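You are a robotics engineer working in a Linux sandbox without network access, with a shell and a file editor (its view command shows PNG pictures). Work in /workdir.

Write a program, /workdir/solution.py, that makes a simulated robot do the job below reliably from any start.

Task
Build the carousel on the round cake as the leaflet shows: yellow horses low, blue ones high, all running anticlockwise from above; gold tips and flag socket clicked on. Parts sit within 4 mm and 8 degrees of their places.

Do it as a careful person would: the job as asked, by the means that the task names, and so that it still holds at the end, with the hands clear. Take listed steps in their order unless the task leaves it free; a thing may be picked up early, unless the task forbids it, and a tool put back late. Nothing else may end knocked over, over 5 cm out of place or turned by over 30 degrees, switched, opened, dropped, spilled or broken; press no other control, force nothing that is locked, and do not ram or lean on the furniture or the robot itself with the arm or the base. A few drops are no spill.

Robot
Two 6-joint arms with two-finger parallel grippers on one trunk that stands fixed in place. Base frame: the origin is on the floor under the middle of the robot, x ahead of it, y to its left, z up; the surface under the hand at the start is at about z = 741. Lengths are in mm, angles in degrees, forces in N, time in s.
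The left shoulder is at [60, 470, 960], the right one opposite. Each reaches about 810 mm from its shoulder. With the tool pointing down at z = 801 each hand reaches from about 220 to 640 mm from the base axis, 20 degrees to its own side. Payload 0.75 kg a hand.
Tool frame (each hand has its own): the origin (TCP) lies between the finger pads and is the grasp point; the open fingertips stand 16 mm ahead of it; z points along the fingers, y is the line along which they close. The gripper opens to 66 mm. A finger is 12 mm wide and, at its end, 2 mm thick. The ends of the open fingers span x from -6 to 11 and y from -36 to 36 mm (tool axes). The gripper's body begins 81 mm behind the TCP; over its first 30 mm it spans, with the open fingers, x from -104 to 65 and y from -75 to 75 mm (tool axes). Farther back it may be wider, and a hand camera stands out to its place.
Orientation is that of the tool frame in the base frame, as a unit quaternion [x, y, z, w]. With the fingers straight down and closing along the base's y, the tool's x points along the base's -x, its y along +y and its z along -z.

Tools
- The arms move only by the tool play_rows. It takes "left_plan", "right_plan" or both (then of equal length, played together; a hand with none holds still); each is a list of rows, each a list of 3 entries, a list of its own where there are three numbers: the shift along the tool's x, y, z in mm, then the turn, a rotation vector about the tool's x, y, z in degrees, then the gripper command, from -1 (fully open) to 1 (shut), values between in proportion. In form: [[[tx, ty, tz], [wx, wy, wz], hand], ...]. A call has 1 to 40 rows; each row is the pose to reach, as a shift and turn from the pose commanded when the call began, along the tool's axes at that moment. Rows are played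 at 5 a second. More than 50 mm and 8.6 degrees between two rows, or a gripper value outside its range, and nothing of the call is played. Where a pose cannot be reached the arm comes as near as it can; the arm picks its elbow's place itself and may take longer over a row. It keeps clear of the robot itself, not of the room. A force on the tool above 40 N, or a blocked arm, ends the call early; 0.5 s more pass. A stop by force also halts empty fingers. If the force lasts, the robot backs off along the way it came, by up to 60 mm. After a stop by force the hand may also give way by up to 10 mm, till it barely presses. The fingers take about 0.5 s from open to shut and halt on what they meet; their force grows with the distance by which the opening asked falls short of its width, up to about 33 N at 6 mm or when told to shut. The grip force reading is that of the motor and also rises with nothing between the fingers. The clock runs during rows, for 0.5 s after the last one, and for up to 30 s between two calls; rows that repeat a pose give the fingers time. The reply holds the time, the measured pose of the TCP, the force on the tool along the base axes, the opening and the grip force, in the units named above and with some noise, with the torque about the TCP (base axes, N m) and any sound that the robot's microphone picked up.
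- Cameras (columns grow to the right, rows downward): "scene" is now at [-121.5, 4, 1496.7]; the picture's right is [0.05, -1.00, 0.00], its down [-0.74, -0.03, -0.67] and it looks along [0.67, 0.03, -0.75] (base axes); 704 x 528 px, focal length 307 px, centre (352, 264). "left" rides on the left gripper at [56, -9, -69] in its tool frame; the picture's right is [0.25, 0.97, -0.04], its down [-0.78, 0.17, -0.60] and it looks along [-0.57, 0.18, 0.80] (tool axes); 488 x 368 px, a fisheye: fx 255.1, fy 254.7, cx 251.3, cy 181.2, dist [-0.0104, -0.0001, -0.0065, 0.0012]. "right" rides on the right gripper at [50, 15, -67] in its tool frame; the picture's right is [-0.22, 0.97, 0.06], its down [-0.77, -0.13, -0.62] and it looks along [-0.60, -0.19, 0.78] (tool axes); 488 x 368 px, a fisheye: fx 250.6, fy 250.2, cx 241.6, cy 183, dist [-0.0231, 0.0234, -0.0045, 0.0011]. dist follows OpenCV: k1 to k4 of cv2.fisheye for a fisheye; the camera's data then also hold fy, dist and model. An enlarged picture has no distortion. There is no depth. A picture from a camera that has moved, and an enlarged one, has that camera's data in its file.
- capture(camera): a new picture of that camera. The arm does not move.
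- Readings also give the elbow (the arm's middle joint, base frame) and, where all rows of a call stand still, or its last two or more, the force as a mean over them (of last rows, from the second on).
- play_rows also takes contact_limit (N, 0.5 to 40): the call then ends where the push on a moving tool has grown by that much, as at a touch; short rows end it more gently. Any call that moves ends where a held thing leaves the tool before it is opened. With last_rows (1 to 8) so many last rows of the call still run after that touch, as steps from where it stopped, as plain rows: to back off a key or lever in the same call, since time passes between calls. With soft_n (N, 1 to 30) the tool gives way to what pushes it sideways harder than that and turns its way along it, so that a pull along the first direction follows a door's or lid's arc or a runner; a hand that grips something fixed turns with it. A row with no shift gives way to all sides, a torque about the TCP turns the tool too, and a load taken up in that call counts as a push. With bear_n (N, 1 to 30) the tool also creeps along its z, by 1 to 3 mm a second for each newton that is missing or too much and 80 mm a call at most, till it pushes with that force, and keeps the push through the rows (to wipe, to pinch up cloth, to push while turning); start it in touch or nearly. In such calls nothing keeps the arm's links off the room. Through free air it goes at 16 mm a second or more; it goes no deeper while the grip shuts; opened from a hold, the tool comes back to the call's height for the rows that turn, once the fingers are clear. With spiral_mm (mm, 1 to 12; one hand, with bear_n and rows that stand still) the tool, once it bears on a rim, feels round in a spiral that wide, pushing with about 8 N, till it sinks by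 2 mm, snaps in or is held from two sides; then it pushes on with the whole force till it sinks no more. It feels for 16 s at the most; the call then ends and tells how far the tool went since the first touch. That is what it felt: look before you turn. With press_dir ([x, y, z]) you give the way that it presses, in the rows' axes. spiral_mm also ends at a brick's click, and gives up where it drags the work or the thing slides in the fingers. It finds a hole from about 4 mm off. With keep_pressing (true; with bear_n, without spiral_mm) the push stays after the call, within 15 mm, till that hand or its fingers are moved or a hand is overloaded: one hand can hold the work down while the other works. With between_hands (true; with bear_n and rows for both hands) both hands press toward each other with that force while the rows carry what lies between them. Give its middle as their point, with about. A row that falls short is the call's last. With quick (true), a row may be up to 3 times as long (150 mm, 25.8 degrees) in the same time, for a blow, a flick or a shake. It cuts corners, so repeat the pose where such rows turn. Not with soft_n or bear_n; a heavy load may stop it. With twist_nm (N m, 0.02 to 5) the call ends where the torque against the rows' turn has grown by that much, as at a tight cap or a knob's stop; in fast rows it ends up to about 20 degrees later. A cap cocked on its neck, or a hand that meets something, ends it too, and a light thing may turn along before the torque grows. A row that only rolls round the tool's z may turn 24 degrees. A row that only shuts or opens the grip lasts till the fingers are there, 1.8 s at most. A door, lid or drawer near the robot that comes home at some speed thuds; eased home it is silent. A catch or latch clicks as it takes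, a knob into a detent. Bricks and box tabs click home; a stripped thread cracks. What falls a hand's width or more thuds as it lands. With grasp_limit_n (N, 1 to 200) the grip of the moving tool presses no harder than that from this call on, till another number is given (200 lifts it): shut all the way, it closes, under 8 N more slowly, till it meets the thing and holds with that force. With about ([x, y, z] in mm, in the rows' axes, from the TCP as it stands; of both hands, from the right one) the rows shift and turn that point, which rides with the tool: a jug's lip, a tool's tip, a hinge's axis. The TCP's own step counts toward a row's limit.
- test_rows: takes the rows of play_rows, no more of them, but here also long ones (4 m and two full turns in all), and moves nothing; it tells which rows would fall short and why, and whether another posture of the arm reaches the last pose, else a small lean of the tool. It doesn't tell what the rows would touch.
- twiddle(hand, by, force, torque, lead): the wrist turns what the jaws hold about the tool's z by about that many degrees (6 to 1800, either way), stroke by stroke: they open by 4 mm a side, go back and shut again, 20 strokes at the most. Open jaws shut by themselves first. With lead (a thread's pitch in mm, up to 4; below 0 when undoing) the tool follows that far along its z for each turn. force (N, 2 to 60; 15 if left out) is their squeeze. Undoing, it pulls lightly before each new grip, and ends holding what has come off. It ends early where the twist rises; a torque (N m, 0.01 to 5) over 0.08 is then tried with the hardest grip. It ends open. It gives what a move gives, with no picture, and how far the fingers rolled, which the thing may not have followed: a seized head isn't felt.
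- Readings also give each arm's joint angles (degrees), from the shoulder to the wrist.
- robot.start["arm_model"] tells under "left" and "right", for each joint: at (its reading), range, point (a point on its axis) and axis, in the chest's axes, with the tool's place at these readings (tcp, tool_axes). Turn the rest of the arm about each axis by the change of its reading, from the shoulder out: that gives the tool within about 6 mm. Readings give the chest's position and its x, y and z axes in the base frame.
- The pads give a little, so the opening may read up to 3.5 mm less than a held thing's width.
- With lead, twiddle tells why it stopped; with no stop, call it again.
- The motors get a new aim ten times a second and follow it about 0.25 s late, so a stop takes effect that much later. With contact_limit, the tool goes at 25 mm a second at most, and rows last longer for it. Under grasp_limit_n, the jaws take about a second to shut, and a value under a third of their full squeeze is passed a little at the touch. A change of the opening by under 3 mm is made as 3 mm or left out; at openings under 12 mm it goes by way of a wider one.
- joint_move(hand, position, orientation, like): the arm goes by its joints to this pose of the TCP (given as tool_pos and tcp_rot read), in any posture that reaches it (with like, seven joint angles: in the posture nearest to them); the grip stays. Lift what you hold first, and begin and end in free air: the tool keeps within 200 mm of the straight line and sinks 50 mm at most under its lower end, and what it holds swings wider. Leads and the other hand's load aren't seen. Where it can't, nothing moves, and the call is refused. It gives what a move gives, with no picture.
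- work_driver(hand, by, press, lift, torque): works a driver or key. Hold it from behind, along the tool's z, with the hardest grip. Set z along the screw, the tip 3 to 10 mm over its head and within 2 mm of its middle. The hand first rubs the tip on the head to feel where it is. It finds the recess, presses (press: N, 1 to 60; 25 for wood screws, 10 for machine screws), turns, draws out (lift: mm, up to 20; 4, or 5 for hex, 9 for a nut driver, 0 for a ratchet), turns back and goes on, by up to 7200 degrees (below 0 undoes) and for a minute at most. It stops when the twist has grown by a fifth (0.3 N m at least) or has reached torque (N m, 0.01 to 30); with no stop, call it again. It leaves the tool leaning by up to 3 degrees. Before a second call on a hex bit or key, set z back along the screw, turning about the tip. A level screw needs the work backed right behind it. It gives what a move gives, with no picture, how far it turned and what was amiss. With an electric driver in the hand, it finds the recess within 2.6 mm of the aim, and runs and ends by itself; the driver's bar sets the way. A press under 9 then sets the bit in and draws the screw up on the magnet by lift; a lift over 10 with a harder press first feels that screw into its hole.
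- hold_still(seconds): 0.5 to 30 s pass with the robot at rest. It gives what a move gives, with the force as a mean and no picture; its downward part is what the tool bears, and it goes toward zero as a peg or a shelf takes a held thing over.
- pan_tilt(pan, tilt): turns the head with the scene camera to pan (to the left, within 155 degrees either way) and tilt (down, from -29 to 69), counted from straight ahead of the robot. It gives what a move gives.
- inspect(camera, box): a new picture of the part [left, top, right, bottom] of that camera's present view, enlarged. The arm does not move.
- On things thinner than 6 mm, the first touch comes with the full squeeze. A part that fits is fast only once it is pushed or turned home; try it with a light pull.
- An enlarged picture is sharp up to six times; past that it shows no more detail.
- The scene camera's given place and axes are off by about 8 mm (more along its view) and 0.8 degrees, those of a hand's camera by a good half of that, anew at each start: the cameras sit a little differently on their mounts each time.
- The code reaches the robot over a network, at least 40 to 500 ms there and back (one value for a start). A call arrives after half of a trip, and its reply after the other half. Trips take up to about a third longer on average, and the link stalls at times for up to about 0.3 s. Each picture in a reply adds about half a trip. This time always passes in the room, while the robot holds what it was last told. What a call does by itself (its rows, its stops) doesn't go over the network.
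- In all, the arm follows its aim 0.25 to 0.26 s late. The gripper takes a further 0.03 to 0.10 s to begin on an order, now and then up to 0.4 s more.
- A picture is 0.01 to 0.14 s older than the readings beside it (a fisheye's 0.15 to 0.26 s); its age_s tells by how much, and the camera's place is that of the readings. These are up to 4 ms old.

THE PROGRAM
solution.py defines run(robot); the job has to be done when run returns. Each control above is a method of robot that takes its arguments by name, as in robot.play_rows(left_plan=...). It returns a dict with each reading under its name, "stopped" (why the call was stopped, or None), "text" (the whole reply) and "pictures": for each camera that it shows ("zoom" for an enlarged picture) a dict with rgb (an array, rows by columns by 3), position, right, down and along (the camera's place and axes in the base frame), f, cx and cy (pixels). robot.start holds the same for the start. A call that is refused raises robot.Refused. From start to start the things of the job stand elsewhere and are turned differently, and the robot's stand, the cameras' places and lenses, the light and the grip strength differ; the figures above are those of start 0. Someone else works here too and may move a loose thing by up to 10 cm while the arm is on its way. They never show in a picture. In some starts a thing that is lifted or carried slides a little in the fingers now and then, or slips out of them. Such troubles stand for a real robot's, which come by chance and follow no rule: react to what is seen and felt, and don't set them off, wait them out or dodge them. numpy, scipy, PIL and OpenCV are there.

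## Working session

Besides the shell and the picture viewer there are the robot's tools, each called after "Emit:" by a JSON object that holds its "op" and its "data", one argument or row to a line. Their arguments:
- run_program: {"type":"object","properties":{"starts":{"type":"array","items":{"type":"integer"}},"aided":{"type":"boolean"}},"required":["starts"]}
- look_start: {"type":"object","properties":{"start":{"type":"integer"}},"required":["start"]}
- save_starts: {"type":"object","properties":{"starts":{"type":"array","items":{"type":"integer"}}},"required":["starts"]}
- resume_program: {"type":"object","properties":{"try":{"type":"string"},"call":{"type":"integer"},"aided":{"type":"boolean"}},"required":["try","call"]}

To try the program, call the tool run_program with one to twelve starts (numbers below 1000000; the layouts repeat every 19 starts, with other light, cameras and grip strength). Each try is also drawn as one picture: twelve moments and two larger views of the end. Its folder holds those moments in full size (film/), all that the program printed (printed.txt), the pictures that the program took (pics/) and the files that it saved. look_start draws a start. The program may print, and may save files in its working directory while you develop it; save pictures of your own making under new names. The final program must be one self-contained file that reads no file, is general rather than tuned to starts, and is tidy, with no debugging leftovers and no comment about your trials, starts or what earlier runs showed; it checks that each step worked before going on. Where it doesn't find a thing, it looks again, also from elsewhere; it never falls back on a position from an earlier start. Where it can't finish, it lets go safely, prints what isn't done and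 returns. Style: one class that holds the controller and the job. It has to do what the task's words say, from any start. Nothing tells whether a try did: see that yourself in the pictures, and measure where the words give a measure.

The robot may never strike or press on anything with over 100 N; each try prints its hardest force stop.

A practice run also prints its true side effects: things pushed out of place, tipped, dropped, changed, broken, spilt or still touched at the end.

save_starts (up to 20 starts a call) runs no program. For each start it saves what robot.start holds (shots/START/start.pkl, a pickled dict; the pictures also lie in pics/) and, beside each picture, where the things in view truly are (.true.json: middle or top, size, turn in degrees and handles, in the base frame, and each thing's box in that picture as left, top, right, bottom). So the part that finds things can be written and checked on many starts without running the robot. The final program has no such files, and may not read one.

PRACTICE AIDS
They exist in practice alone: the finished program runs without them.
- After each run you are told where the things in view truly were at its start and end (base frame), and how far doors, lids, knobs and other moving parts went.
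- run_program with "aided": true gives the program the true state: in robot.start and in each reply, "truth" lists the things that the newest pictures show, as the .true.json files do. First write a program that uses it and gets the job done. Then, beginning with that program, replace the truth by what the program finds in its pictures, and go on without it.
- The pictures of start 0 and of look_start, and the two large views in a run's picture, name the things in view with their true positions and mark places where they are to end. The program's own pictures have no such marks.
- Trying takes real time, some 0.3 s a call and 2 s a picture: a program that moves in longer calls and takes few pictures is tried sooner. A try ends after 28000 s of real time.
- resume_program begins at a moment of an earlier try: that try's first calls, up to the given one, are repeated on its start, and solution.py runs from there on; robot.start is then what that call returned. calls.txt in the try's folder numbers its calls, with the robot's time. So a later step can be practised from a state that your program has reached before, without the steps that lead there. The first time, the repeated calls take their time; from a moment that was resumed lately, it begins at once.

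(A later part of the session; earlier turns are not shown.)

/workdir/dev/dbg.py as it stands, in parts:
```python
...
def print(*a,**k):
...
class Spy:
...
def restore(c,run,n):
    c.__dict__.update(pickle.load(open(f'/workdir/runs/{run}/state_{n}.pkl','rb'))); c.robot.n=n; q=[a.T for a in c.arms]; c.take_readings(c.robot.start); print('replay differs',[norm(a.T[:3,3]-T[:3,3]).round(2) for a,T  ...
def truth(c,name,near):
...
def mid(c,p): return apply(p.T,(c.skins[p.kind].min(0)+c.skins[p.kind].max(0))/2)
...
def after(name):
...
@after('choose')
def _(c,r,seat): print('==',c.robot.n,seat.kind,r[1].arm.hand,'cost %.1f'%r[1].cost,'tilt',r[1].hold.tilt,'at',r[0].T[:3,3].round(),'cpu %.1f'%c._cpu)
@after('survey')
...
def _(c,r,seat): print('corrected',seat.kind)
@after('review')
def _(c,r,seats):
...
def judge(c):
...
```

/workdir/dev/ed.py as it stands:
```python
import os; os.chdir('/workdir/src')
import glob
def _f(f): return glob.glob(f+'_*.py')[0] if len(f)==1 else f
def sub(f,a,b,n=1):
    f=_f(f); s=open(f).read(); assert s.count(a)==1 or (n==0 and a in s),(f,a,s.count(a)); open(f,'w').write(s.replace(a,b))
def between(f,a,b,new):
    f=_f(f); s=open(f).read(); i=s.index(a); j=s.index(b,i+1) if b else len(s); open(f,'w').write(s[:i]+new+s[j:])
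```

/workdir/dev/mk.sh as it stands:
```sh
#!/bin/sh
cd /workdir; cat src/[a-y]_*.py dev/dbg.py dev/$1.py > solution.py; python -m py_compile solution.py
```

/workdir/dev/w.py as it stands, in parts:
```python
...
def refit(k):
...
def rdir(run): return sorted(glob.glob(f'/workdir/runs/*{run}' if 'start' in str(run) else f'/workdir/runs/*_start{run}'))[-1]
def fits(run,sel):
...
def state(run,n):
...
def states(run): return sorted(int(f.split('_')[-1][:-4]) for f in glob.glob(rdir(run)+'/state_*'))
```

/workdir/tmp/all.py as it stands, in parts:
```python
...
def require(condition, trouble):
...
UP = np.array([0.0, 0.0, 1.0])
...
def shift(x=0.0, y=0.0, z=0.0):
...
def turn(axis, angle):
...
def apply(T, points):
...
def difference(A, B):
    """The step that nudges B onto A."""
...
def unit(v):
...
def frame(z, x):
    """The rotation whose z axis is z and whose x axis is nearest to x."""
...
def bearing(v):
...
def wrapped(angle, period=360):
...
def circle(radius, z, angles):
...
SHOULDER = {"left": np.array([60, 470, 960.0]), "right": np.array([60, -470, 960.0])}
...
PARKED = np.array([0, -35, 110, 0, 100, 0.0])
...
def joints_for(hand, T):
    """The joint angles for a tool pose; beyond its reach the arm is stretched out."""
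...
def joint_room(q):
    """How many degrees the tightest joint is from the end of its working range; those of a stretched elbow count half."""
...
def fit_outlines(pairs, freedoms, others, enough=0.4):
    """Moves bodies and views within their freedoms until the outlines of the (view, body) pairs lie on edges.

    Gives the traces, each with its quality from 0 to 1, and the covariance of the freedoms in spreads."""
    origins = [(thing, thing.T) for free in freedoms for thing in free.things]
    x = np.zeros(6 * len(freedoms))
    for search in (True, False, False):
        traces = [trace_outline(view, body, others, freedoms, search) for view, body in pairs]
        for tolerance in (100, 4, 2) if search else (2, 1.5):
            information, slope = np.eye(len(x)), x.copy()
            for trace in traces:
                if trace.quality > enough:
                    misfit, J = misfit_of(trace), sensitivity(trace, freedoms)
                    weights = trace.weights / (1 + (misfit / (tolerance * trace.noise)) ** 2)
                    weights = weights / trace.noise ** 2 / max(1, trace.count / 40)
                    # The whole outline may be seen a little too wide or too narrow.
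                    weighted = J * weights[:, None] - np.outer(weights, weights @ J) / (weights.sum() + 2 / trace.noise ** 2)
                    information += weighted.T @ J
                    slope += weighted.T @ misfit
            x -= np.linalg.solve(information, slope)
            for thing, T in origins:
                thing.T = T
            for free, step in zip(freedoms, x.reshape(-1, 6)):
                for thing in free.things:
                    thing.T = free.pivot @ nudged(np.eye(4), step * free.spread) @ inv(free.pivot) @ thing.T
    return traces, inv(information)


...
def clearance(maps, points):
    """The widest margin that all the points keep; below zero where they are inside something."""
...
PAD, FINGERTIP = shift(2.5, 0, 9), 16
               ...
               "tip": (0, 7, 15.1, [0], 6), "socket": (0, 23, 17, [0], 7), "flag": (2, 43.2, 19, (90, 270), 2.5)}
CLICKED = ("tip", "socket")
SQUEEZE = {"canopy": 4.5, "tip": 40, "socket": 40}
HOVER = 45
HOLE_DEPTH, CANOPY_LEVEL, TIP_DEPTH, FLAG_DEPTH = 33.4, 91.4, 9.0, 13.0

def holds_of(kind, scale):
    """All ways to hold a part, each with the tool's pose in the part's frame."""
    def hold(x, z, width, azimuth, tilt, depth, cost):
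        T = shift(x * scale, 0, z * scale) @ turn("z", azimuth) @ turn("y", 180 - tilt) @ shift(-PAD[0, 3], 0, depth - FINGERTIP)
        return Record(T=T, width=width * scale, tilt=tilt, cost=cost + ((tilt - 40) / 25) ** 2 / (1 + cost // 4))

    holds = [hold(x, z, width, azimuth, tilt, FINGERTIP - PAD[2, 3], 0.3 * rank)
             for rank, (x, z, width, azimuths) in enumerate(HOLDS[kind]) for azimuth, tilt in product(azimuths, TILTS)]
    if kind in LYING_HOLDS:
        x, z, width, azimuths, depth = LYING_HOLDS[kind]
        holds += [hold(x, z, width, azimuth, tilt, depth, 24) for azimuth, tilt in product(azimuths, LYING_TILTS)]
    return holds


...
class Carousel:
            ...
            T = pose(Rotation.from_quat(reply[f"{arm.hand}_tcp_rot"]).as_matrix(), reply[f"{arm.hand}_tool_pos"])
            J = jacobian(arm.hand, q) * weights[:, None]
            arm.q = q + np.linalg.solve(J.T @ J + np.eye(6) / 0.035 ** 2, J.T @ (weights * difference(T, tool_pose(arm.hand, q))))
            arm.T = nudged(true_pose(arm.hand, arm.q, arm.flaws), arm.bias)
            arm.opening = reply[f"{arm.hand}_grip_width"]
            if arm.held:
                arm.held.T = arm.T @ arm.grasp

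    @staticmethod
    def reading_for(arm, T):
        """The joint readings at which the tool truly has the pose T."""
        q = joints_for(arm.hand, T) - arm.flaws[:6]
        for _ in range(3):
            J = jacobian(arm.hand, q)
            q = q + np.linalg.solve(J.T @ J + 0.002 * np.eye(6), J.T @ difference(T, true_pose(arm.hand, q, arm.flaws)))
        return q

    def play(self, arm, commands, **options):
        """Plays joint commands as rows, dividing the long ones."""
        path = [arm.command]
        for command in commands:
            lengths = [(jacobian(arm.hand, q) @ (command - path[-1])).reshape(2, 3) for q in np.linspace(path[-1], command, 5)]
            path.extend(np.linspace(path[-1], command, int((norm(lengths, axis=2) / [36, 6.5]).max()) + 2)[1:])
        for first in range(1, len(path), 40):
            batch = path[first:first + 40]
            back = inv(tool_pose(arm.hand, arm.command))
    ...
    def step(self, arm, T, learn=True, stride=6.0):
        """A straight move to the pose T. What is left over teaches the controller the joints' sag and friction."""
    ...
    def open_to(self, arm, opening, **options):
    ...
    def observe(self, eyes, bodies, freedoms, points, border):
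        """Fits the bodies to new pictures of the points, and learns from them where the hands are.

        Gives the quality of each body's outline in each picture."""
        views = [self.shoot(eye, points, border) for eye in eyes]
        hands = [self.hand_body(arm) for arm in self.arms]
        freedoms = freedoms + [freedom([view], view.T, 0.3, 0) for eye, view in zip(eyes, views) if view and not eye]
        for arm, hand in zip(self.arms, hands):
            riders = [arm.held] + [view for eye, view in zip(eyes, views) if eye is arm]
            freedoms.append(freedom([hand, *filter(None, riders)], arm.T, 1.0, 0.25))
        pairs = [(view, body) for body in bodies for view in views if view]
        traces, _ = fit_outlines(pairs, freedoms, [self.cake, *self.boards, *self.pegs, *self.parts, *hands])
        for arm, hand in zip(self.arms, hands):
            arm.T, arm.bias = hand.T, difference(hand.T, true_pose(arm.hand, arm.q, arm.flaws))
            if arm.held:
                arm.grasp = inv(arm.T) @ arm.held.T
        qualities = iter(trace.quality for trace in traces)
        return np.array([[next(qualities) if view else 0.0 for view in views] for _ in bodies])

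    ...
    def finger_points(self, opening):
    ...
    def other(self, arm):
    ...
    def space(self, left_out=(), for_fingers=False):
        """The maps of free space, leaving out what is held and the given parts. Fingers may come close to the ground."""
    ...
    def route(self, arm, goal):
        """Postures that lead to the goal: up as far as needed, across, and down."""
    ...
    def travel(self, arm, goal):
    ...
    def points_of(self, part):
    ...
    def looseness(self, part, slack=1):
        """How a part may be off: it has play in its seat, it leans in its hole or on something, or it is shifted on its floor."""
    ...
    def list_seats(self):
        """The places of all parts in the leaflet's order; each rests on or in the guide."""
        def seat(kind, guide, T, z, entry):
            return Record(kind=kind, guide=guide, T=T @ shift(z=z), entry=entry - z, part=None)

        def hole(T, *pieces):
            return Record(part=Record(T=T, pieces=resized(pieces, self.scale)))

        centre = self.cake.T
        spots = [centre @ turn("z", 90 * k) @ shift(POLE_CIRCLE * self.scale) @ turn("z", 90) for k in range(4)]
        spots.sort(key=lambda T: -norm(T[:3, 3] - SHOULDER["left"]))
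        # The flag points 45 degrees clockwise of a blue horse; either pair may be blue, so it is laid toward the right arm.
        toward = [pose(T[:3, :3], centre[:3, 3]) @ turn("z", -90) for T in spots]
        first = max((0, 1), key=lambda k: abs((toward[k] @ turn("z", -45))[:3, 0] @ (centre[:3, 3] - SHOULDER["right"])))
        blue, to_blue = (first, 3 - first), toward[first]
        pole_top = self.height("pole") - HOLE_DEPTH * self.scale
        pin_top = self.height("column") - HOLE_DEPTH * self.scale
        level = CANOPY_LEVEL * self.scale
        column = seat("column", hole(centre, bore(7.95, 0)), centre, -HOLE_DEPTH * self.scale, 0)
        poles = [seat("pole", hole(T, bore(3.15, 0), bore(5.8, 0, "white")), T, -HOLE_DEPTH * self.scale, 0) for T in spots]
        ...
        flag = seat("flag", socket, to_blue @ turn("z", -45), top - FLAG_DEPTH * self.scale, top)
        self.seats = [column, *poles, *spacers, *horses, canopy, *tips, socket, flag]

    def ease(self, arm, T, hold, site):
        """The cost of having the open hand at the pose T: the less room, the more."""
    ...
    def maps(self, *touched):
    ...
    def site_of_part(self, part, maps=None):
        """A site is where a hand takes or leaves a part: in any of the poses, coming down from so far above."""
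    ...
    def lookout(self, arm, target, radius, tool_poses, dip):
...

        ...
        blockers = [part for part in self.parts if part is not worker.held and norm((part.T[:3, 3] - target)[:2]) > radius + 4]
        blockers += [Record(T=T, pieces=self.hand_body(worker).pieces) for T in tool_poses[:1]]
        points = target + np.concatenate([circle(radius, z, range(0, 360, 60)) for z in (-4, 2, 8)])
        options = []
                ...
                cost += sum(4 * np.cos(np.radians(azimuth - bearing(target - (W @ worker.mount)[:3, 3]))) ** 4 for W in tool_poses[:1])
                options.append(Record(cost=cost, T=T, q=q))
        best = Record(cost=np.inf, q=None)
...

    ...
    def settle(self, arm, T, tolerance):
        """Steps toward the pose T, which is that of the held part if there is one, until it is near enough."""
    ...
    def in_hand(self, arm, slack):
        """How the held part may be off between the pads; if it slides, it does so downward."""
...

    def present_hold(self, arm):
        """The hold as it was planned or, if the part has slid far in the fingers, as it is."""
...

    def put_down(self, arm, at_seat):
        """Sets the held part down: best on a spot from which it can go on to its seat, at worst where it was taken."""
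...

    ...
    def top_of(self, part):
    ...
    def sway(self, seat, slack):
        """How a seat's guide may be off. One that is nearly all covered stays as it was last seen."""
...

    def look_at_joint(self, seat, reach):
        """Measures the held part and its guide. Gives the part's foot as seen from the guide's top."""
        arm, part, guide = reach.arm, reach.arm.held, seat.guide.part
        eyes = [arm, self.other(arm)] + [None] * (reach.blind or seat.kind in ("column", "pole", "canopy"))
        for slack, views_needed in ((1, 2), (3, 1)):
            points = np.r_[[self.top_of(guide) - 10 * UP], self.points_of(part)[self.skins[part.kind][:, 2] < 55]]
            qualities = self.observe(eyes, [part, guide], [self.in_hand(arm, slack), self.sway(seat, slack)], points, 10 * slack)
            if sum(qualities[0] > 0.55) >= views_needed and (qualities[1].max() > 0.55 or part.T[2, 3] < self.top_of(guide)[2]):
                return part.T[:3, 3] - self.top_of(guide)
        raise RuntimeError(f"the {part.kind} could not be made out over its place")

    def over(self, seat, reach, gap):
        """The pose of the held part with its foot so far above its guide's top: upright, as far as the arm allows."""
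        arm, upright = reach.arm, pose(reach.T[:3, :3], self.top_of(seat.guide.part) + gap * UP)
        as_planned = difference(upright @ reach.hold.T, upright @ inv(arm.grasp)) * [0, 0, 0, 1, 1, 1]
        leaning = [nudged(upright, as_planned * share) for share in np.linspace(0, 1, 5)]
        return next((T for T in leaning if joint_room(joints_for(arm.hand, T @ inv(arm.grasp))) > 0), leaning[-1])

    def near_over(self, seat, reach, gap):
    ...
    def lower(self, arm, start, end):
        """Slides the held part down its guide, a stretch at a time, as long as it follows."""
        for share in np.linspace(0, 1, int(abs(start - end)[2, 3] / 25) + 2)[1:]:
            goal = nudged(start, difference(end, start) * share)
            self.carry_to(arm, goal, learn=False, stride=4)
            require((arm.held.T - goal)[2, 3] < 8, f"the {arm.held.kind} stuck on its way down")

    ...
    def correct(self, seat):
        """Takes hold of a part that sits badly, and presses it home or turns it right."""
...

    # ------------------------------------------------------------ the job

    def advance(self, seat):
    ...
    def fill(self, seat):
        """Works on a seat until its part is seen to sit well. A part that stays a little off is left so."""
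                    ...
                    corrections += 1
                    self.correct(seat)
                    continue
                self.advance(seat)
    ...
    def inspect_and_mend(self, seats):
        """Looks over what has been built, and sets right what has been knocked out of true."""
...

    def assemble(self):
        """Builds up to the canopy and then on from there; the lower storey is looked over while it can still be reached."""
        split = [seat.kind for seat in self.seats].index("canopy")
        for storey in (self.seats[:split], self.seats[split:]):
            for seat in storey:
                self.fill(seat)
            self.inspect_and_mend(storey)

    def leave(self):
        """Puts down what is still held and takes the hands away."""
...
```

View /workdir/tmp/a.png

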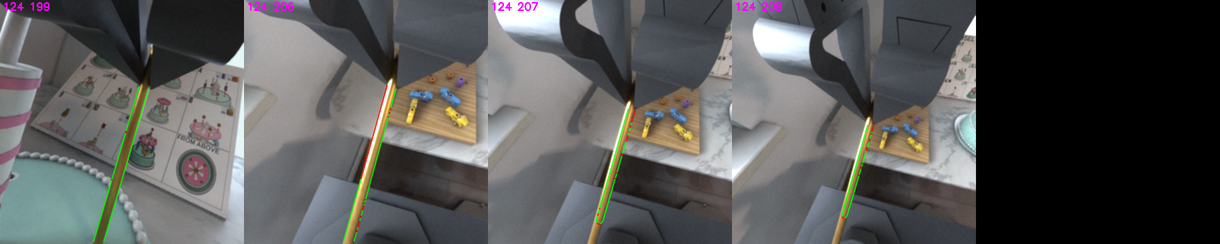

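```bash
cd /workdir/dev; cat > k15.py <<'EOF'
from w import *
import re
for run in sys.argv[1:]:
    kind=None; o=[]
    for l in open(rdir(run)+'/debug.txt'):
        if l.startswith('=='): kind=l.split()[2]
        if l.startswith('  j') and kind=='pole':
            n=int(l.split()[1]); gap=float(re.findall(r'-?\d+\.\d*',l)[2])
            for k in fits(run,[n]):
                vs,pairs,fr,ot,kw=refit(k); tr,_=fit_outlines(pairs,fr,ot)
                e=[t.weights[t.points[:,2]<2.5] for t in tr if getattr(t.body,'kind','')=='pole']
                o.append('%d:'%gap+'/'.join('%d'%(9.9*x.mean()) if len(x)>2 else '-' for x in e))
    print(run,' '.join(o),flush=True)
EOF
python k15.py 124 106 121 > ../tmp/o1 & python k15.py 103 131 43 60 > ../tmp/o2; wait; cat ../tmp/o1 ../tmp/o2
```

```text
124 32:-/9/0 7:-/9/0 5:-/9/0 -4:-/-/- 35:-/2/6 11:-/1/- 8:-/1/- 7:-/2/- 0:-/0/- 2:-/0/- 3:-/3/- 0:-/9/- 1:-/9/- 1:-/7/- 8:-/9/- 3:-/9/- -3:-/-/- 9:-/9/- 4:-/9/- -3:-/-/- 17:-/9/9 4:-/9/9 -5:-/-/- 18:9/9/9 5:9/9/9 4:9/9/9 -5:-/-/- 19:9/9/9 1:9/9/9 -3:-/-/- 17:9/9/0 4:9/9/- -4:-/-/-
106 21:-/9/9 4:-/9/9 4:-/9/9 -9:-/-/- 19:-/9/9 2:-/9/9 -2:-/-/- -4:-/-/- 18:-/9/9 6:-/9/9 -5:-/-/- 14:-/9/9 3:-/9/9 -8:-/-/-
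121 16:-/9/- 2:-/9/- 1:-/9/- -2:-/-/- -3:-/-/- -4:-/-/- 16:0/9/9 7:9/9/9 3:9/9/9 -6:-/-/- 15:9/9/9 5:9/9/9 4:9/9/9 -7:-/-/- 17:9/9/9 4:9/9/9 -6:-/-/-
103 15:-/5/8 5:-/9/9 3:-/9/9 3:-/9/9 4:-/9/9 5:-/9/9 -2:-/9/- -6:-/-/- 16:-/9/9 5:-/9/9 -4:-/-/- 17:-/9/9 6:-/9/9 -8:-/-/- 16:-/9/9 4:-/9/9 -10:-/-/-
131 16:-/9/9 5:-/9/9 4:-/9/9 -5:-/-/- 14:-/9/9 2:-/9/- -6:-/-/- 14:-/9/9 4:-/9/9 3:-/9/9 3:-/9/9 -5:-/-/- 14:-/9/9 4:-/9/9 -5:-/-/-
43 13:-/9/- 1:-/9/8 5:-/9/0 6:-/9/0 -6:-/-/- 16:-/5/9 3:-/9/9 -7:-/-/- 14:-/2/9 4:-/9/9 4:-/9/9 -6:-/-/- 14:-/9/9 3:-/9/9 -7:-/-/-
60 19:-/9/- 4:-/9/- -6:-/-/- 15:9/9/9 4:9/9/9 -5:-/-/- 15:-/9/- 5:-/9/- -6:-/-/- 13:-/9/9 4:-/9/9 -7:-/-/-
```

```bash
cd /workdir/dev; cat > e1.py <<'EOF'
from ed import *
sub('m','''        qualities = iter(trace.quality for trace in traces)
''','''        for trace in traces:
            # A pole looks the same all along, so its end has to fit as well.
            end = trace.weights[trace.points[:, 2] < 2.5]
            if trace.body.pieces is self.shapes["pole"] and len(end) > 2:
                trace.quality = min(trace.quality, end.mean() + 0.1)
        qualities = iter(trace.quality for trace in traces)
''')
between('q','    def look_at_joint(','    def over(','''    def look_at_joint(self, seat, reach):
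        """Measures the held part and its guide. Gives the part's foot as seen from the guide's top."""
        arm, part, guide = reach.arm, reach.arm.held, seat.guide.part
        eyes = [arm, self.other(arm)] + [None] * (reach.blind or seat.kind in ("column", "pole", "canopy"))
        is_pole, last_seen = seat.kind == "pole", guide.T
        for slack in (1, 3, 8) if is_pole else (1, 3):
            points = np.r_[[self.top_of(guide) - 10 * UP], self.points_of(part)[self.skins[part.kind][:, 2] < 55]]
            seen, guide_seen = self.observe(eyes, [part, guide], [self.in_hand(arm, slack), self.sway(seat, slack)], points, 10 * slack) > 0.55
            if norm((self.top_of(guide) - seat.T[:3, 3])[:2]) > GUIDE_PLAY:
                guide.T = last_seen
                break
            is_sure = seen[1] and seen.sum() > 1 or slack > 1 and seen[is_pole:].any()
            if is_sure and (guide_seen.any() or part.T[2, 3] < self.top_of(guide)[2]):
                require(self.slide(arm, reach.hold) < 2.5, f"the {part.kind} has slid in the fingers")
                return part.T[:3, 3] - self.top_of(guide)
        raise RuntimeError(f"the {part.kind} could not be made out over its place")

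''')
between('q','    def present_hold(','    def put_down(','''    @staticmethod
    def slide(arm, hold):
        """How far the held part is from a hold; up to 1, that changes little for the hand."""
        return norm(difference(arm.grasp @ hold.T @ PAD, PAD) / [4, 4, 4, 6, 6, 6])

    def present_hold(self, arm):
        """The hold as it was planned or, if the part has slid far in the fingers, as it is."""
        return arm.hold if self.slide(arm, arm.hold) < 1 else Record(T=inv(arm.grasp), width=arm.hold.width, cost=0)

''')
sub('f','HOVER = 45','HOVER, GUIDE_PLAY = 45, 7')
sub('q','''        """Slides the held part down its guide, a stretch at a time, as long as it follows."""
''','''        """Slides the held part down its guide, a stretch at a time, as long as it follows; a long arm lags more."""
        lag = max(8, norm(end[:3, 3] - SHOULDER[arm.hand]) / 50)
''')
sub('q','[2, 3] < 8, f"the {arm.held.kind} stuck','[2, 3] < lag, f"the {arm.held.kind} stuck')
sub('p','''        blockers += [Record(T=T''','''        lookalikes = [part.T[:3, 3] - target for part in blockers if part.kind == "pole" and part.seated]
        blockers += [Record(T=T''')
sub('p','''                options.append(Record(cost=cost, T=T, q=q))''','''                cost += 5 * any(abs(circle(1, 0, azimuth + 90) @ pole) < 16 for pole in lookalikes)
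                options.append(Record(cost=cost, T=T, q=q))''')

# nudging
sub('f','''CLICKED = (''','''# Under the canopy, the open fingers come in almost level, round a horse's tail or nose: x, height, azimuth, tilt.
HORSE_FORKS = [(x, 13, azimuth - np.sign(x) * slant, tilt)
               for (x, azimuth), slant, tilt in product(((-29, 0), (25, 180)), (12, 18, 24, 30), (55, 62, 69, 76))]
CLICKED = (''')
between('f','def holds_of(','    holds = [hold(x, z, width, azimuth, tilt, FINGERTIP','''def tool_at(x, z, azimuth, tilt, depth):
    """The tool's pose in a part's frame, with the fingertips so deep past a point."""
    return shift(x, 0, z) @ turn("z", azimuth) @ turn("y", 180 - tilt) @ shift(-PAD[0, 3], 0, depth - FINGERTIP)


def holds_of(kind, scale):
    """All ways to hold a part, each with the tool's pose in the part's frame."""
    def hold(x, z, width, azimuth, tilt, depth, cost):
        return Record(T=tool_at(x * scale, z * scale, azimuth, tilt, depth), width=width * scale,
                      cost=cost + ((tilt - 40) / 25) ** 2 / (1 + cost // 4))

''')
sub('q','''    # ------------------------------------------------------------ the job
''','''    def choose_fork(self, seat):
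        """The arm, and its pose in the horse's frame, with the most room for turning a horse under the canopy."""
        horse, roof = seat.part, [other.part for other in self.storeys[1] if other.part]
        site = self.site_of_part(horse, Record(palm=self.space(roof), fingers=self.space([*roof, horse], True)))
        rim, best = roof[0].pieces[0].points[:, 0].max(), Record(cost=np.inf)
        for arm, (x, z, azimuth, tilt) in product(self.arms, HORSE_FORKS):
            fork = Record(arm=arm, T=tool_at(x * self.scale, z * self.scale, azimuth, tilt, 7), width=13, cost=0)
            pushed = shift(y=-3 * np.sign(x * difference(horse.T, seat.T)[5]))
            for T in horse.T @ fork.T, seat.T @ pushed @ fork.T, horse.T @ shift(*circle(-FORK_RUN, 0, azimuth)) @ fork.T:
                points = apply(inv(roof[0].T) @ T, np.r_[arm.palm_skin, self.finger_points(fork.width + 10)])
                gap = np.maximum(norm(points[:, :2], axis=1) - rim, -points[:, 2]).min()
                fork.cost += self.ease(arm, T, fork, site) + 8 / gap if gap > 3 else np.inf
            best = min(best, fork, key=lambda choice: choice.cost)
        require(best.cost < np.inf, f"no hand can turn the {seat.kind}")
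        return best

    def turn_horse(self, seat):
        """Pushes the nose or the tail of a horse under the canopy across, bit by bit, until the horse runs true."""
        fork = self.choose_fork(seat)
        arm, horse = fork.arm, seat.part
        back = unit((horse.T @ fork.T)[:3, 2] * [-1, -1, 0])

        def look():
            seen = self.observe([arm, None], [horse], [self.looseness(horse)], self.points_of(horse), 10)[0, 0] > 0.6
            require(seen, f"the {seat.kind} could not be made out")
            return difference(horse.T, seat.T)[5]

        self.open_to(arm, fork.width + 10)
        self.travel(arm, self.reading_for(arm, shift(*FORK_RUN * back) @ horse.T @ fork.T))
        try:
            for distance in (35, 16, 0):
                error = look()
                self.settle(arm, shift(*distance * back) @ horse.T @ fork.T, 1.5)
            start, stroke = arm.T, 7 + abs(error) / 2
            for _ in range(8):
                error = look()
                if abs(error) < 2 or norm((arm.T - start)[:2, 3]) > stroke:
                    break
                push = horse.T @ (turn("z", -0.7 * error) - np.eye(4)) @ fork.T @ PAD
                self.step(arm, shift(*push[:3, 3]) @ arm.T, learn=False, stride=1)
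            self.settle(arm, horse.T @ fork.T, 1.5)
        finally:
            self.step(arm, shift(*FORK_RUN * back) @ horse.T @ fork.T, learn=False)
        look()

    # ------------------------------------------------------------ the job
''')
sub('f','HOVER, GUIDE_PLAY = 45, 7','HOVER, FORK_RUN, GUIDE_PLAY = 45, 60, 7')
sub('q','''                    self.correct(seat)
''','''                    is_covered = "horse" in seat.kind and self.storeys[1][0].part
                    (self.turn_horse if is_covered else self.correct)(seat)
''')
sub('p','''        self.seats = [column, *poles, *spacers, *horses, canopy, *tips, socket, flag]
''','''        self.storeys = [column, *poles, *spacers, *horses], [canopy, *tips, socket, flag]
        self.seats = [*self.storeys[0], *self.storeys[1]]
''')
between('q','    def assemble(self):','    def leave(','''    def assemble(self):
        """Builds and looks over both storeys; the horses are looked over twice, since pressing on the poles may turn them."""
        horses = [seat for seat in self.seats if "horse" in seat.kind]
        for storey, also in zip(self.storeys, ([], horses)):
            for seat in storey:
                self.fill(seat)
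            self.inspect_and_mend(storey + also)

''')
import os; os.chdir('/workdir/dev')
sub('dbg.py',"r[1].hold.tilt","round(np.degrees(np.arctan2(-r[1].hold.T[2,0],-r[1].hold.T[2,2])))")
sub('dbg.py',"@after('review')","""@after('turn_horse')
def _(c,r,seat): print('turned',seat.kind,difference(seat.part.T,seat.T).round(1),c.qualities.round(2),'truth' in c.robot.last and truth(c,'horse',mid(c,seat.part)))
@after('review')""")
sub('dbg.py',"c.robot.n=n; q=","c.storeys=c.seats[:13],c.seats[13:]; c.robot.n=n; q=")
EOF
python e1.py; cat > k16.py <<'EOF'
from w import *
seen=set()
for d in sorted(glob.glob('/workdir/runs/0[23]*_start*'))[::-1]:
    run=d.split('/')[-1]; s=int(run.split('start')[1])%19
    if s in seen or not states(run): continue
    c=state(run,states(run)[-1])
    if len(c.seats)<20 or not c.seats[13].part: continue
    seen.add(s); c.storeys=c.seats[:13],c.seats[13:]; o=[]
    for a in c.arms: a.held=None
    for seat in c.seats[9:13]:
        for e in (7,-7):
            T0=seat.part.T; seat.part.T=seat.T@turn('z',e)
            try:
                f=c.choose_fork(seat); a=f.arm
                for b in c.arms: b.q=PARKED; b.opening=23
                T=seat.part.T@f.T; ok=c.route(a,c.reading_for(a,shift(*60*unit(T[:3,2]*[-1,-1,0]))@T)) is not None
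                o.append('%s%d/%d:%.0f%s'%(a.hand[0],bearing(f.T[:,2]),np.degrees(np.arccos(-f.T[2,2])),f.cost,'' if ok else '!'))
            except RuntimeError: o.append('NONE')
            seat.part.T=T0
    print(run,c.cake.T[:2,3].round(),' '.join(o),flush=True)
EOF
python k16.py
```

```text
036_start61 [481. -25.] l150/69:7 l162/76:7 l29/69:6 l29/69:6 r29/69:7 r29/69:8 r156/76:7 r162/76:7
035_start60 [437.  11.] r150/76:6 l29/76:6 l150/76:7 l156/69:6 r29/76:6 r29/69:7 l29/76:6 l29/76:6
035_start59 [393.  48.] r24/76:6 r29/69:6 l29/61:6 l29/61:7 r150/69:8 r150/76:7 NONE l150/61:8
035_start58 [459. -53.] r24/69:6 r29/76:6 l29/69:6 r150/61:7 r29/76:6 r29/76:7 l150/69:8 l150/69:7
035_start57 [490.  93.] l150/76:6 l162/76:6 l29/61:6 r150/61:7 r29/76:7 r29/76:7 l29/76:7 l162/76:7
035_start124 [509.  56.] l150/76:6 l156/76:6 l29/69:6 r150/61:7 r24/76:6 r29/76:7 l29/76:7 l150/69:7
035_start121 [457.  44.] r24/69:6 r29/76:6 l29/61:6 l29/69:6 l18/76:7 l29/76:7 l150/69:8 l150/69:8
035_start106 [430. -73.] l150/69:7 l162/76:7 r150/69:6 r156/69:6 r29/61:7 r29/61:9 r150/76:7 r150/76:7
035_start103 [517.  -4.] l150/69:7 l156/69:7 l24/69:6 l29/69:6 r24/76:6 r29/76:7 r156/76:7 r162/76:7
033_start56 [483. -70.] r24/76:6 r29/76:6 l24/76:6 l29/76:6 r18/76:6 r29/76:6 l168/69:11 l150/69:7
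033_start55 [385.  38.] l150/76:6 l156/76:6 r150/61:7 r162/61:7 r12/69:8 r24/69:8 l29/76:7 l150/61:7
033_start54 [443.  20.] l150/69:7 l162/69:8 r156/69:7 r162/69:7 r12/69:9 r24/69:9 l156/76:7 l162/76:7
033_start53 [571.   3.] l156/76:7 l162/69:7 l24/76:6 l29/76:6 r24/76:6 r29/76:6 r156/76:7 l150/76:7
033_start104 [446.  81.] NONE NONE l12/69:8 l29/61:8 r24/76:6 r29/76:6 l162/69:10 NONE
032_start52 [456.   4.] l150/69:7 l162/76:7 l29/69:6 r156/69:6 r29/69:7 r29/61:9 l29/69:7 l162/76:7
032_start50 [426.  43.] l150/76:7 l156/69:6 r150/69:6 r156/61:6 NONE r18/69:10 l156/76:7 l162/76:7
031_start43 [460.  76.] r12/76:9 r18/76:9 l29/61:7 r150/69:7 r29/76:6 r29/76:7 NONE NONE
```

```bash
cd /workdir/dev; cat > k17.py <<'EOF'
from w import *
for run,k in (('033_start104',9),('031_start43',12),('035_start59',12)):
    c=state(run,states(run)[-1]); c.storeys=c.seats[:13],c.seats[13:]; seat=c.seats[k]; horse=seat.part
    print(run,seat.T[:3,3].round(),bearing(seat.T[:3,3]-c.cake.T[:3,3]).round())
    roof=[o.part for o in c.storeys[1] if o.part]; maps=Record(palm=c.space(roof),fingers=c.space([*roof,horse],True))
    for arm in c.arms:
      for (x,az) in ((-29,0),(25,180)):
        for sl in (6,12,18,24,30):
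            o=[]
            for tilt in (55,62,69,76,83):
                T=seat.T@tool_at(x*c.scale,13,az-np.sign(x)*sl,tilt,7); q=joints_for(arm.hand,T); qb=joints_for(arm.hand,shift(*60*unit(T[:3,2]*[-1,-1,0]))@T)
                fp=c.finger_points(23); P_=apply(inv(roof[0].T)@T,np.r_[arm.palm_skin,fp]); gap=np.maximum(norm(P_[:,:2],axis=1)-75.7*c.scale,-P_[:,2]).min()
                if joint_room(q)>-4: o.append('t%d j%d/%d(%d,%d) p%d f%d g%d'%(tilt,joint_room(q),joint_room(qb),q[2],q[4],clearance(maps.palm,apply(T,arm.palm_skin)),clearance(maps.fingers,apply(T,fp)),gap))
            if o: print('  ',arm.hand,x,sl,' | '.join(o))
EOF
python k17.py
```

```text
033_start104 [510.  73. 818.] -7.0
   left 25 6 t55 j15/16(67,66) p13 f-1 g-9 | t62 j13/14(68,69) p9 f0 g6 | t69 j10/11(67,73) p9 f0 g15 | t76 j7/8(67,77) p6 f0 g21 | t83 j4/4(65,81) p3 f0 g28
   left 25 12 t55 j11/11(60,73) p9 f3 g-6 | t62 j9/8(59,76) p6 f3 g10 | t69 j6/5(59,79) p1 f4 g17 | t76 j3/2(57,83) p0 f4 g23 | t83 j0/-1(55,86) p-1 f6 g29
   left 25 18 t55 j7/5(51,80) p3 f6 g-3 | t62 j4/2(50,83) p0 f6 g12 | t69 j1/-1(48,86) p-1 f6 g18 | t76 j-1/-4(46,89) p-1 f9 g24
   left 25 24 t55 j1/-4(39,88) p-1 f9 g0 | t62 j-1/-9(37,91) p-1 f9 g14
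   right -29 6 t55 j9/17(56,45) p13 f-1 g-7 | t62 j9/16(60,45) p13 f-1 g8 | t69 j7/14(62,47) p13 f-1 g16 | t76 j5/11(63,52) p13 f1 g22 | t83 j2/8(62,57) p13 f3 g28
   right -29 12 t55 j5/13(48,52) p13 f1 g-4 | t62 j5/12(52,52) p13 f1 g12 | t69 j4/10(54,54) p13 f3 g18 | t76 j2/7(54,57) p13 f6 g23 | t83 j0/4(54,61) p13 f6 g30
   right -29 18 t55 j0/8(37,61) p13 f4 g-1 | t62 j0/6(41,60) p13 f6 g14 | t69 j0/4(43,61) p13 f9 g20 | t76 j-3/2(43,63) p13 f9 g25
031_start43 [478. 137. 849.] 74.0
   left 25 6 t55 j14/20(119,24) p13 f9 g-9 | t62 j17/13(122,34) p13 f9 g-1 | t69 j8/5(124,44) p13 f6 g3 | t76 j3/0(125,55) p13 f4 g8 | t83 j0/-2(125,66) p13 f3 g14
   left 25 12 t55 j11/15(121,21) p13 f9 g-6 | t62 j9/5(124,31) p13 f9 g0 | t69 j2/0(126,43) p13 f9 g5 | t76 j0/-3(127,54) p13 f9 g10 | t83 j-3/-5(127,65) p13 f6 g16
   left 25 18 t55 j7/3(122,18) p13 f9 g-3 | t62 j0/-1(125,30) p13 f9 g3 | t69 j-3/-4(127,42) p13 f9 g8
   left 25 30 t55 j7/4(122,18) p13 f9 g2 | t62 j0/-1(125,30) p13 f9 g7 | t69 j-3/-4(127,42) p13 f6 g11
035_start59 [425. 102. 847.] 60.0
   left 25 6 t55 j11/10(125,21) p13 f9 g-9 | t62 j4/2(128,33) p13 f9 g-1 | t69 j0/-2(130,45) p13 f6 g3 | t76 j-3/-5(131,57) p13 f4 g9
   left 25 12 t55 j0/-1(126,20) p13 f9 g-6
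   left 25 24 t55 j9/6(125,21) p13 f9 g0 | t62 j1/0(128,32) p13 f9 g5 | t69 j-2/-4(131,45) p13 f9 g9
   left 25 30 t55 j13/16(124,23) p13 f9 g2 | t62 j9/6(127,34) p13 f9 g7 | t69 j3/0(129,45) p13 f9 g11 | t76 j0/-3(130,57) p13 f9 g15 | t83 j-3/-6(130,68) p13 f9 g19
```

```bash
cd /workdir/dev; cat > e1.py <<'EOF'
from ed import *
sub('f','(12, 18, 24, 30), (55, 62, 69, 76)','range(6, 35, 4), range(55, 81, 5)')
sub('q','''        site = self.site_of_part(horse, Record(palm=self.space(roof), fingers=self.space([*roof, horse], True)))
''','''        site = Record(maps=Record(palm=self.space(roof), fingers=self.space([*roof, horse], True)), rise=0)
''')
sub('q','width=13, cost=0)','width=13, cost=abs(wrapped(azimuth, 180)) / 8)')
EOF
python e1.py; python k16.py
```

```text
036_start61 [481. -25.] l154/74:10 l162/80:9 l18/70:9 r162/80:9 r26/70:11 r34/65:12 r162/80:10 r170/80:9
035_start60 [437.  11.] l14/74:8 r166/74:9 l154/70:10 l162/65:9 r18/65:9 r26/65:11 l18/80:9 r174/74:8
035_start59 [393.  48.] r18/80:9 r26/80:10 l14/74:9 l22/74:10 l22/60:11 r162/74:10 l146/60:14 l146/65:12
035_start58 [459. -53.] r18/74:9 r26/70:10 l18/70:9 r154/65:10 r14/74:9 r162/74:10 l146/70:12 l158/70:11
035_start57 [490.  93.] l158/74:10 l162/70:9 l26/60:10 r158/65:10 r22/74:10 r29/74:11 l162/80:10 l170/80:9
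035_start124 [509.  56.] l158/80:10 l162/74:9 l22/70:9 r158/65:10 r18/74:9 r29/74:10 r162/80:10 l170/80:9
035_start121 [457.  44.] r14/80:9 r26/70:10 l14/74:8 r162/70:9 l14/80:9 l22/80:10 l146/65:12 l158/65:11
035_start106 [430. -73.] l154/70:10 l162/74:9 l18/70:9 r162/74:9 r26/65:11 r34/65:12 r162/80:10 r170/80:9
035_start103 [517.  -4.] l154/80:10 l162/80:9 l14/74:9 l26/70:10 r14/74:9 r22/74:10 r158/74:10 r170/74:9
033_start56 [483. -70.] r10/80:8 r22/80:9 l18/80:9 l26/80:10 r14/80:8 r18/80:9 l170/74:11 l150/70:11
033_start55 [385.  38.] l154/74:10 l162/80:9 r154/70:10 r166/65:9 r14/70:10 r22/70:11 l22/74:10 l162/65:10
033_start54 [443.  20.] l154/74:10 l166/80:10 r162/74:10 r166/80:9 r10/70:11 r18/70:11 l162/80:9 l170/80:8
033_start53 [571.   3.] l158/70:10 l166/80:9 l18/70:9 l29/74:10 r18/74:9 r26/74:10 r162/80:9 r174/74:9
033_start104 [446.  81.] NONE NONE l14/70:10 l22/70:11 r10/80:9 r18/80:10 l170/74:12 l174/70:12
032_start52 [456.   4.] l154/74:10 l162/74:9 l22/65:9 r162/74:9 r26/65:11 r34/65:12 r162/80:9 r170/80:8
032_start50 [426.  43.] l158/80:10 l162/74:9 r158/80:10 r166/80:9 r10/65:12 r18/65:12 l162/80:9 l170/74:8
031_start43 [460.  76.] r10/80:10 r22/70:11 l18/70:9 r154/65:10 l10/80:8 l18/80:9 l174/74:14 l146/60:13
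```

```bash
cd /workdir/dev; cat > e1.py <<'EOF'
from ed import *
between('q','    def choose_fork(','    # ------------------------------------------------------------ the job','''    @staticmethod
    def fork_at(fork, T, distance=0):
        """The tool's pose for a fork round a horse at the pose T, drawn back by a distance."""
        return shift(*apply(T, fork.point) - distance * unit(fork.T[:3, 2] * [1, 1, 0])) @ fork.T

    def choose_fork(self, seat):
        """The roomiest way to set the open fingers round the nose or the tail of a horse under the canopy."""
        horse, roof = seat.part, [other.part for other in self.storeys[1] if other.part]
        site = Record(maps=Record(palm=self.space(roof), fingers=self.space([*roof, horse], True)), rise=0)
        beyond = seat.T @ turn("z", -7 * np.sign(difference(horse.T, seat.T)[5]))
        rim, best = roof[0].pieces[0].points[:, 0].max(), Record(cost=np.inf)
        for arm, (point, azimuth, tilt) in product(self.arms, HORSE_FORKS):
            fork = Record(arm=arm, point=np.multiply(point, self.scale), width=13, cost=abs(wrapped(azimuth, 180)) / 8,
                          T=tool_at(0, 0, bearing(horse.T[:, 0]) + azimuth, tilt, 7))
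            for T in self.fork_at(fork, horse.T), self.fork_at(fork, beyond), self.fork_at(fork, horse.T, FORK_RUN):
                points = apply(inv(roof[0].T) @ T, np.r_[arm.palm_skin, self.finger_points(fork.width + 10)])
                gap = np.maximum(norm(points[:, :2], axis=1) - rim, -points[:, 2]).min()
                fork.cost += self.ease(arm, T, fork, site) + 8 / gap if gap > 3 else np.inf
            best = min(best, fork, key=lambda choice: choice.cost)
        require(best.cost < np.inf, f"no hand can turn the {seat.kind}")
        return best

    def turn_horse(self, seat):
        """Pushes one end of a horse under the canopy across, bit by bit, until the horse runs true."""
        fork = self.choose_fork(seat)
        arm, horse = fork.arm, seat.part

        def look():
            seen = self.observe([arm, None], [horse], [self.looseness(horse)], self.points_of(horse), 10)[0, 0] > 0.6
            require(seen, f"the {seat.kind} could not be made out")
            return abs(difference(horse.T, seat.T)[5])

        self.open_to(arm, fork.width + 10)
        self.travel(arm, self.reading_for(arm, self.fork_at(fork, horse.T, FORK_RUN)))
        try:
            for distance in (35, 16, 0):
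                stroke = 7 + look() / 2
                self.settle(arm, self.fork_at(fork, horse.T, distance), 1.5)
            start = arm.T
            for _ in range(10):
                if look() < 2 or norm((arm.T - start)[:2, 3]) > stroke:
                    break
                self.step(arm, shift(*0.7 * (seat.T - horse.T)[:2, 0] * fork.point[0]) @ arm.T, learn=False, stride=1)
            self.settle(arm, self.fork_at(fork, horse.T), 1.5)
        finally:
            self.step(arm, self.fork_at(fork, horse.T, FORK_RUN), learn=False)
        look()

''')
between('f','# Under the canopy, the open','CLICKED = (','''# Under the canopy, the open fingers come in almost level, round a horse's tail or nose: the point, the azimuth, the tilt.
HORSE_FORKS = [((x, 0, 13), azimuth - np.sign(x) * slant, tilt)
               for (x, azimuth), slant, tilt in product(((-29, 0), (25, 180)), range(6, 35, 4), range(55, 81, 5))]
''')
import os; os.chdir('/workdir/dev')
sub('k16.py',"T=seat.part.T@f.T; ok=c.route(a,c.reading_for(a,shift(*60*unit(T[:3,2]*[-1,-1,0]))@T))","ok=c.route(a,c.reading_for(a,c.fork_at(f,seat.part.T,60)))")
sub('k16.py',"'%s%d/%d:%.0f%s'%(a.hand[0],bearing(f.T[:,2]),np.degrees(np.arccos(-f.T[2,2])),f.cost","'%s%.0f%s'%(a.hand[0],f.cost")
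EOF
python e1.py; python k16.py | grep -E "NONE|!|104"; cat > x9.py <<'EOF'
@after('observe')
def _(c,r,eyes,bodies,*a):
    if len(bodies)==1: s=next(s for s in c.seats if s.part is bodies[0]); print('  o',c.robot.n,difference(s.part.T,s.T).round(1),r.round(2),(truth(c,'horse',mid(c,s.part)) or [0]*3)[2],round(bearing(s.T[:,0])),eyes[0].T[:3,3].round(1))
def experiment(c):
    c.clicked=False; restore(c,'035_start61',1058); Spy.log=1
    c.inspect_and_mend(c.storeys[1]+c.seats[9:13])
    for s in c.seats[9:11]:
        for e in (8,-8):
            s.T=s.T@turn('z',e); print('== turn',s.kind,e); c.fill(s)
    c.leave(); judge(c)
EOF
sh mk.sh x9
```

```text
033_start104 [446.  81.] r12 r14 l9 r11 r8 l10 l12 l11
```

Emit:
{"op": "resume_program", "data": {
  "try": "035_start61",
  "call": 1058,
  "aided": true
}}

```text
start 61: the program ran to its end; ended at 1962 s after 232 calls; force stops 0; side effects: none; picture: runs/039_start61/film.png
truly, at the start (base frame, mm): round mint cake middle [481.0, -22.0, 784.0], turned -104.0 degrees; striped column middle [355.0, -247.0, 841.0], turned 95.0 degrees; carousel pole middle [643.0, 318.0, 822.0], turned -108.0 degrees; sugar horse middle [501.0, 356.0, 793.0], turned -61.0 degrees; carousel pole middle [618.0, 267.0, 822.0], turned -115.0 degrees; tall spacer middle [554.0, 357.0, 787.0], turned 31.0 degrees; sugar horse middle [432.0, 372.0, 793.0], turned 166.0 degrees; carousel pole middle [594.0, 216.0, 822.0], turned -115.0 degrees; short spacer middle [527.0, 264.0, 777.0], turned -177.0 degrees; sugar horse middle [389.0, 283.0, 793.0], turned -167.0 degrees; carousel pole middle [570.0, 165.0, 822.0], turned -114.0 degrees; tall spacer middle [504.0, 209.0, 787.0], turned 19.0 degrees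; sugar horse middle [461.0, 243.0, 793.0], turned -179.0 degrees; carousel canopy middle [444.0, -346.0, 791.0], turned 79.0 degrees; sugar flag middle [324.0, -407.0, 778.0], turned -101.0 degrees; pole tip middle [318.0, -227.0, 779.0], turned -95.0 degrees
truly, at the end (base frame, mm): round mint cake middle [481.0, -22.0, 784.0], turned -104.0 degrees; striped column middle [481.0, -22.0, 873.0], turned 56.0 degrees; carousel pole middle [429.0, -54.0, 855.0], turned -153.0 degrees; short spacer middle [534.0, 9.0, 823.0], turned -20.0 degrees; sugar horse middle [430.0, -54.0, 852.0], turned -61.0 degrees; tall spacer middle [513.0, -75.0, 833.0], turned -36.0 degrees; sugar horse middle [450.0, 29.0, 871.0], turned -145.0 degrees; carousel pole middle [513.0, -74.0, 855.0], turned -130.0 degrees; short spacer middle [428.0, -54.0, 823.0], turned -137.0 degrees; sugar horse middle [533.0, 8.0, 852.0], turned 122.0 degrees; carousel pole middle [449.0, 30.0, 855.0], turned 177.0 degrees; tall spacer middle [449.0, 30.0, 833.0], turned 56.0 degrees; sugar horse middle [513.0, -75.0, 871.0], turned 32.0 degrees; carousel canopy middle [482.0, -23.0, 928.0], turned 76.0 degrees; sugar flag middle [481.0, -19.0, 992.0], turned 77.0 degrees; pole tip middle [535.0, 6.0, 925.0], turned -43.0 degrees
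7 notes
```

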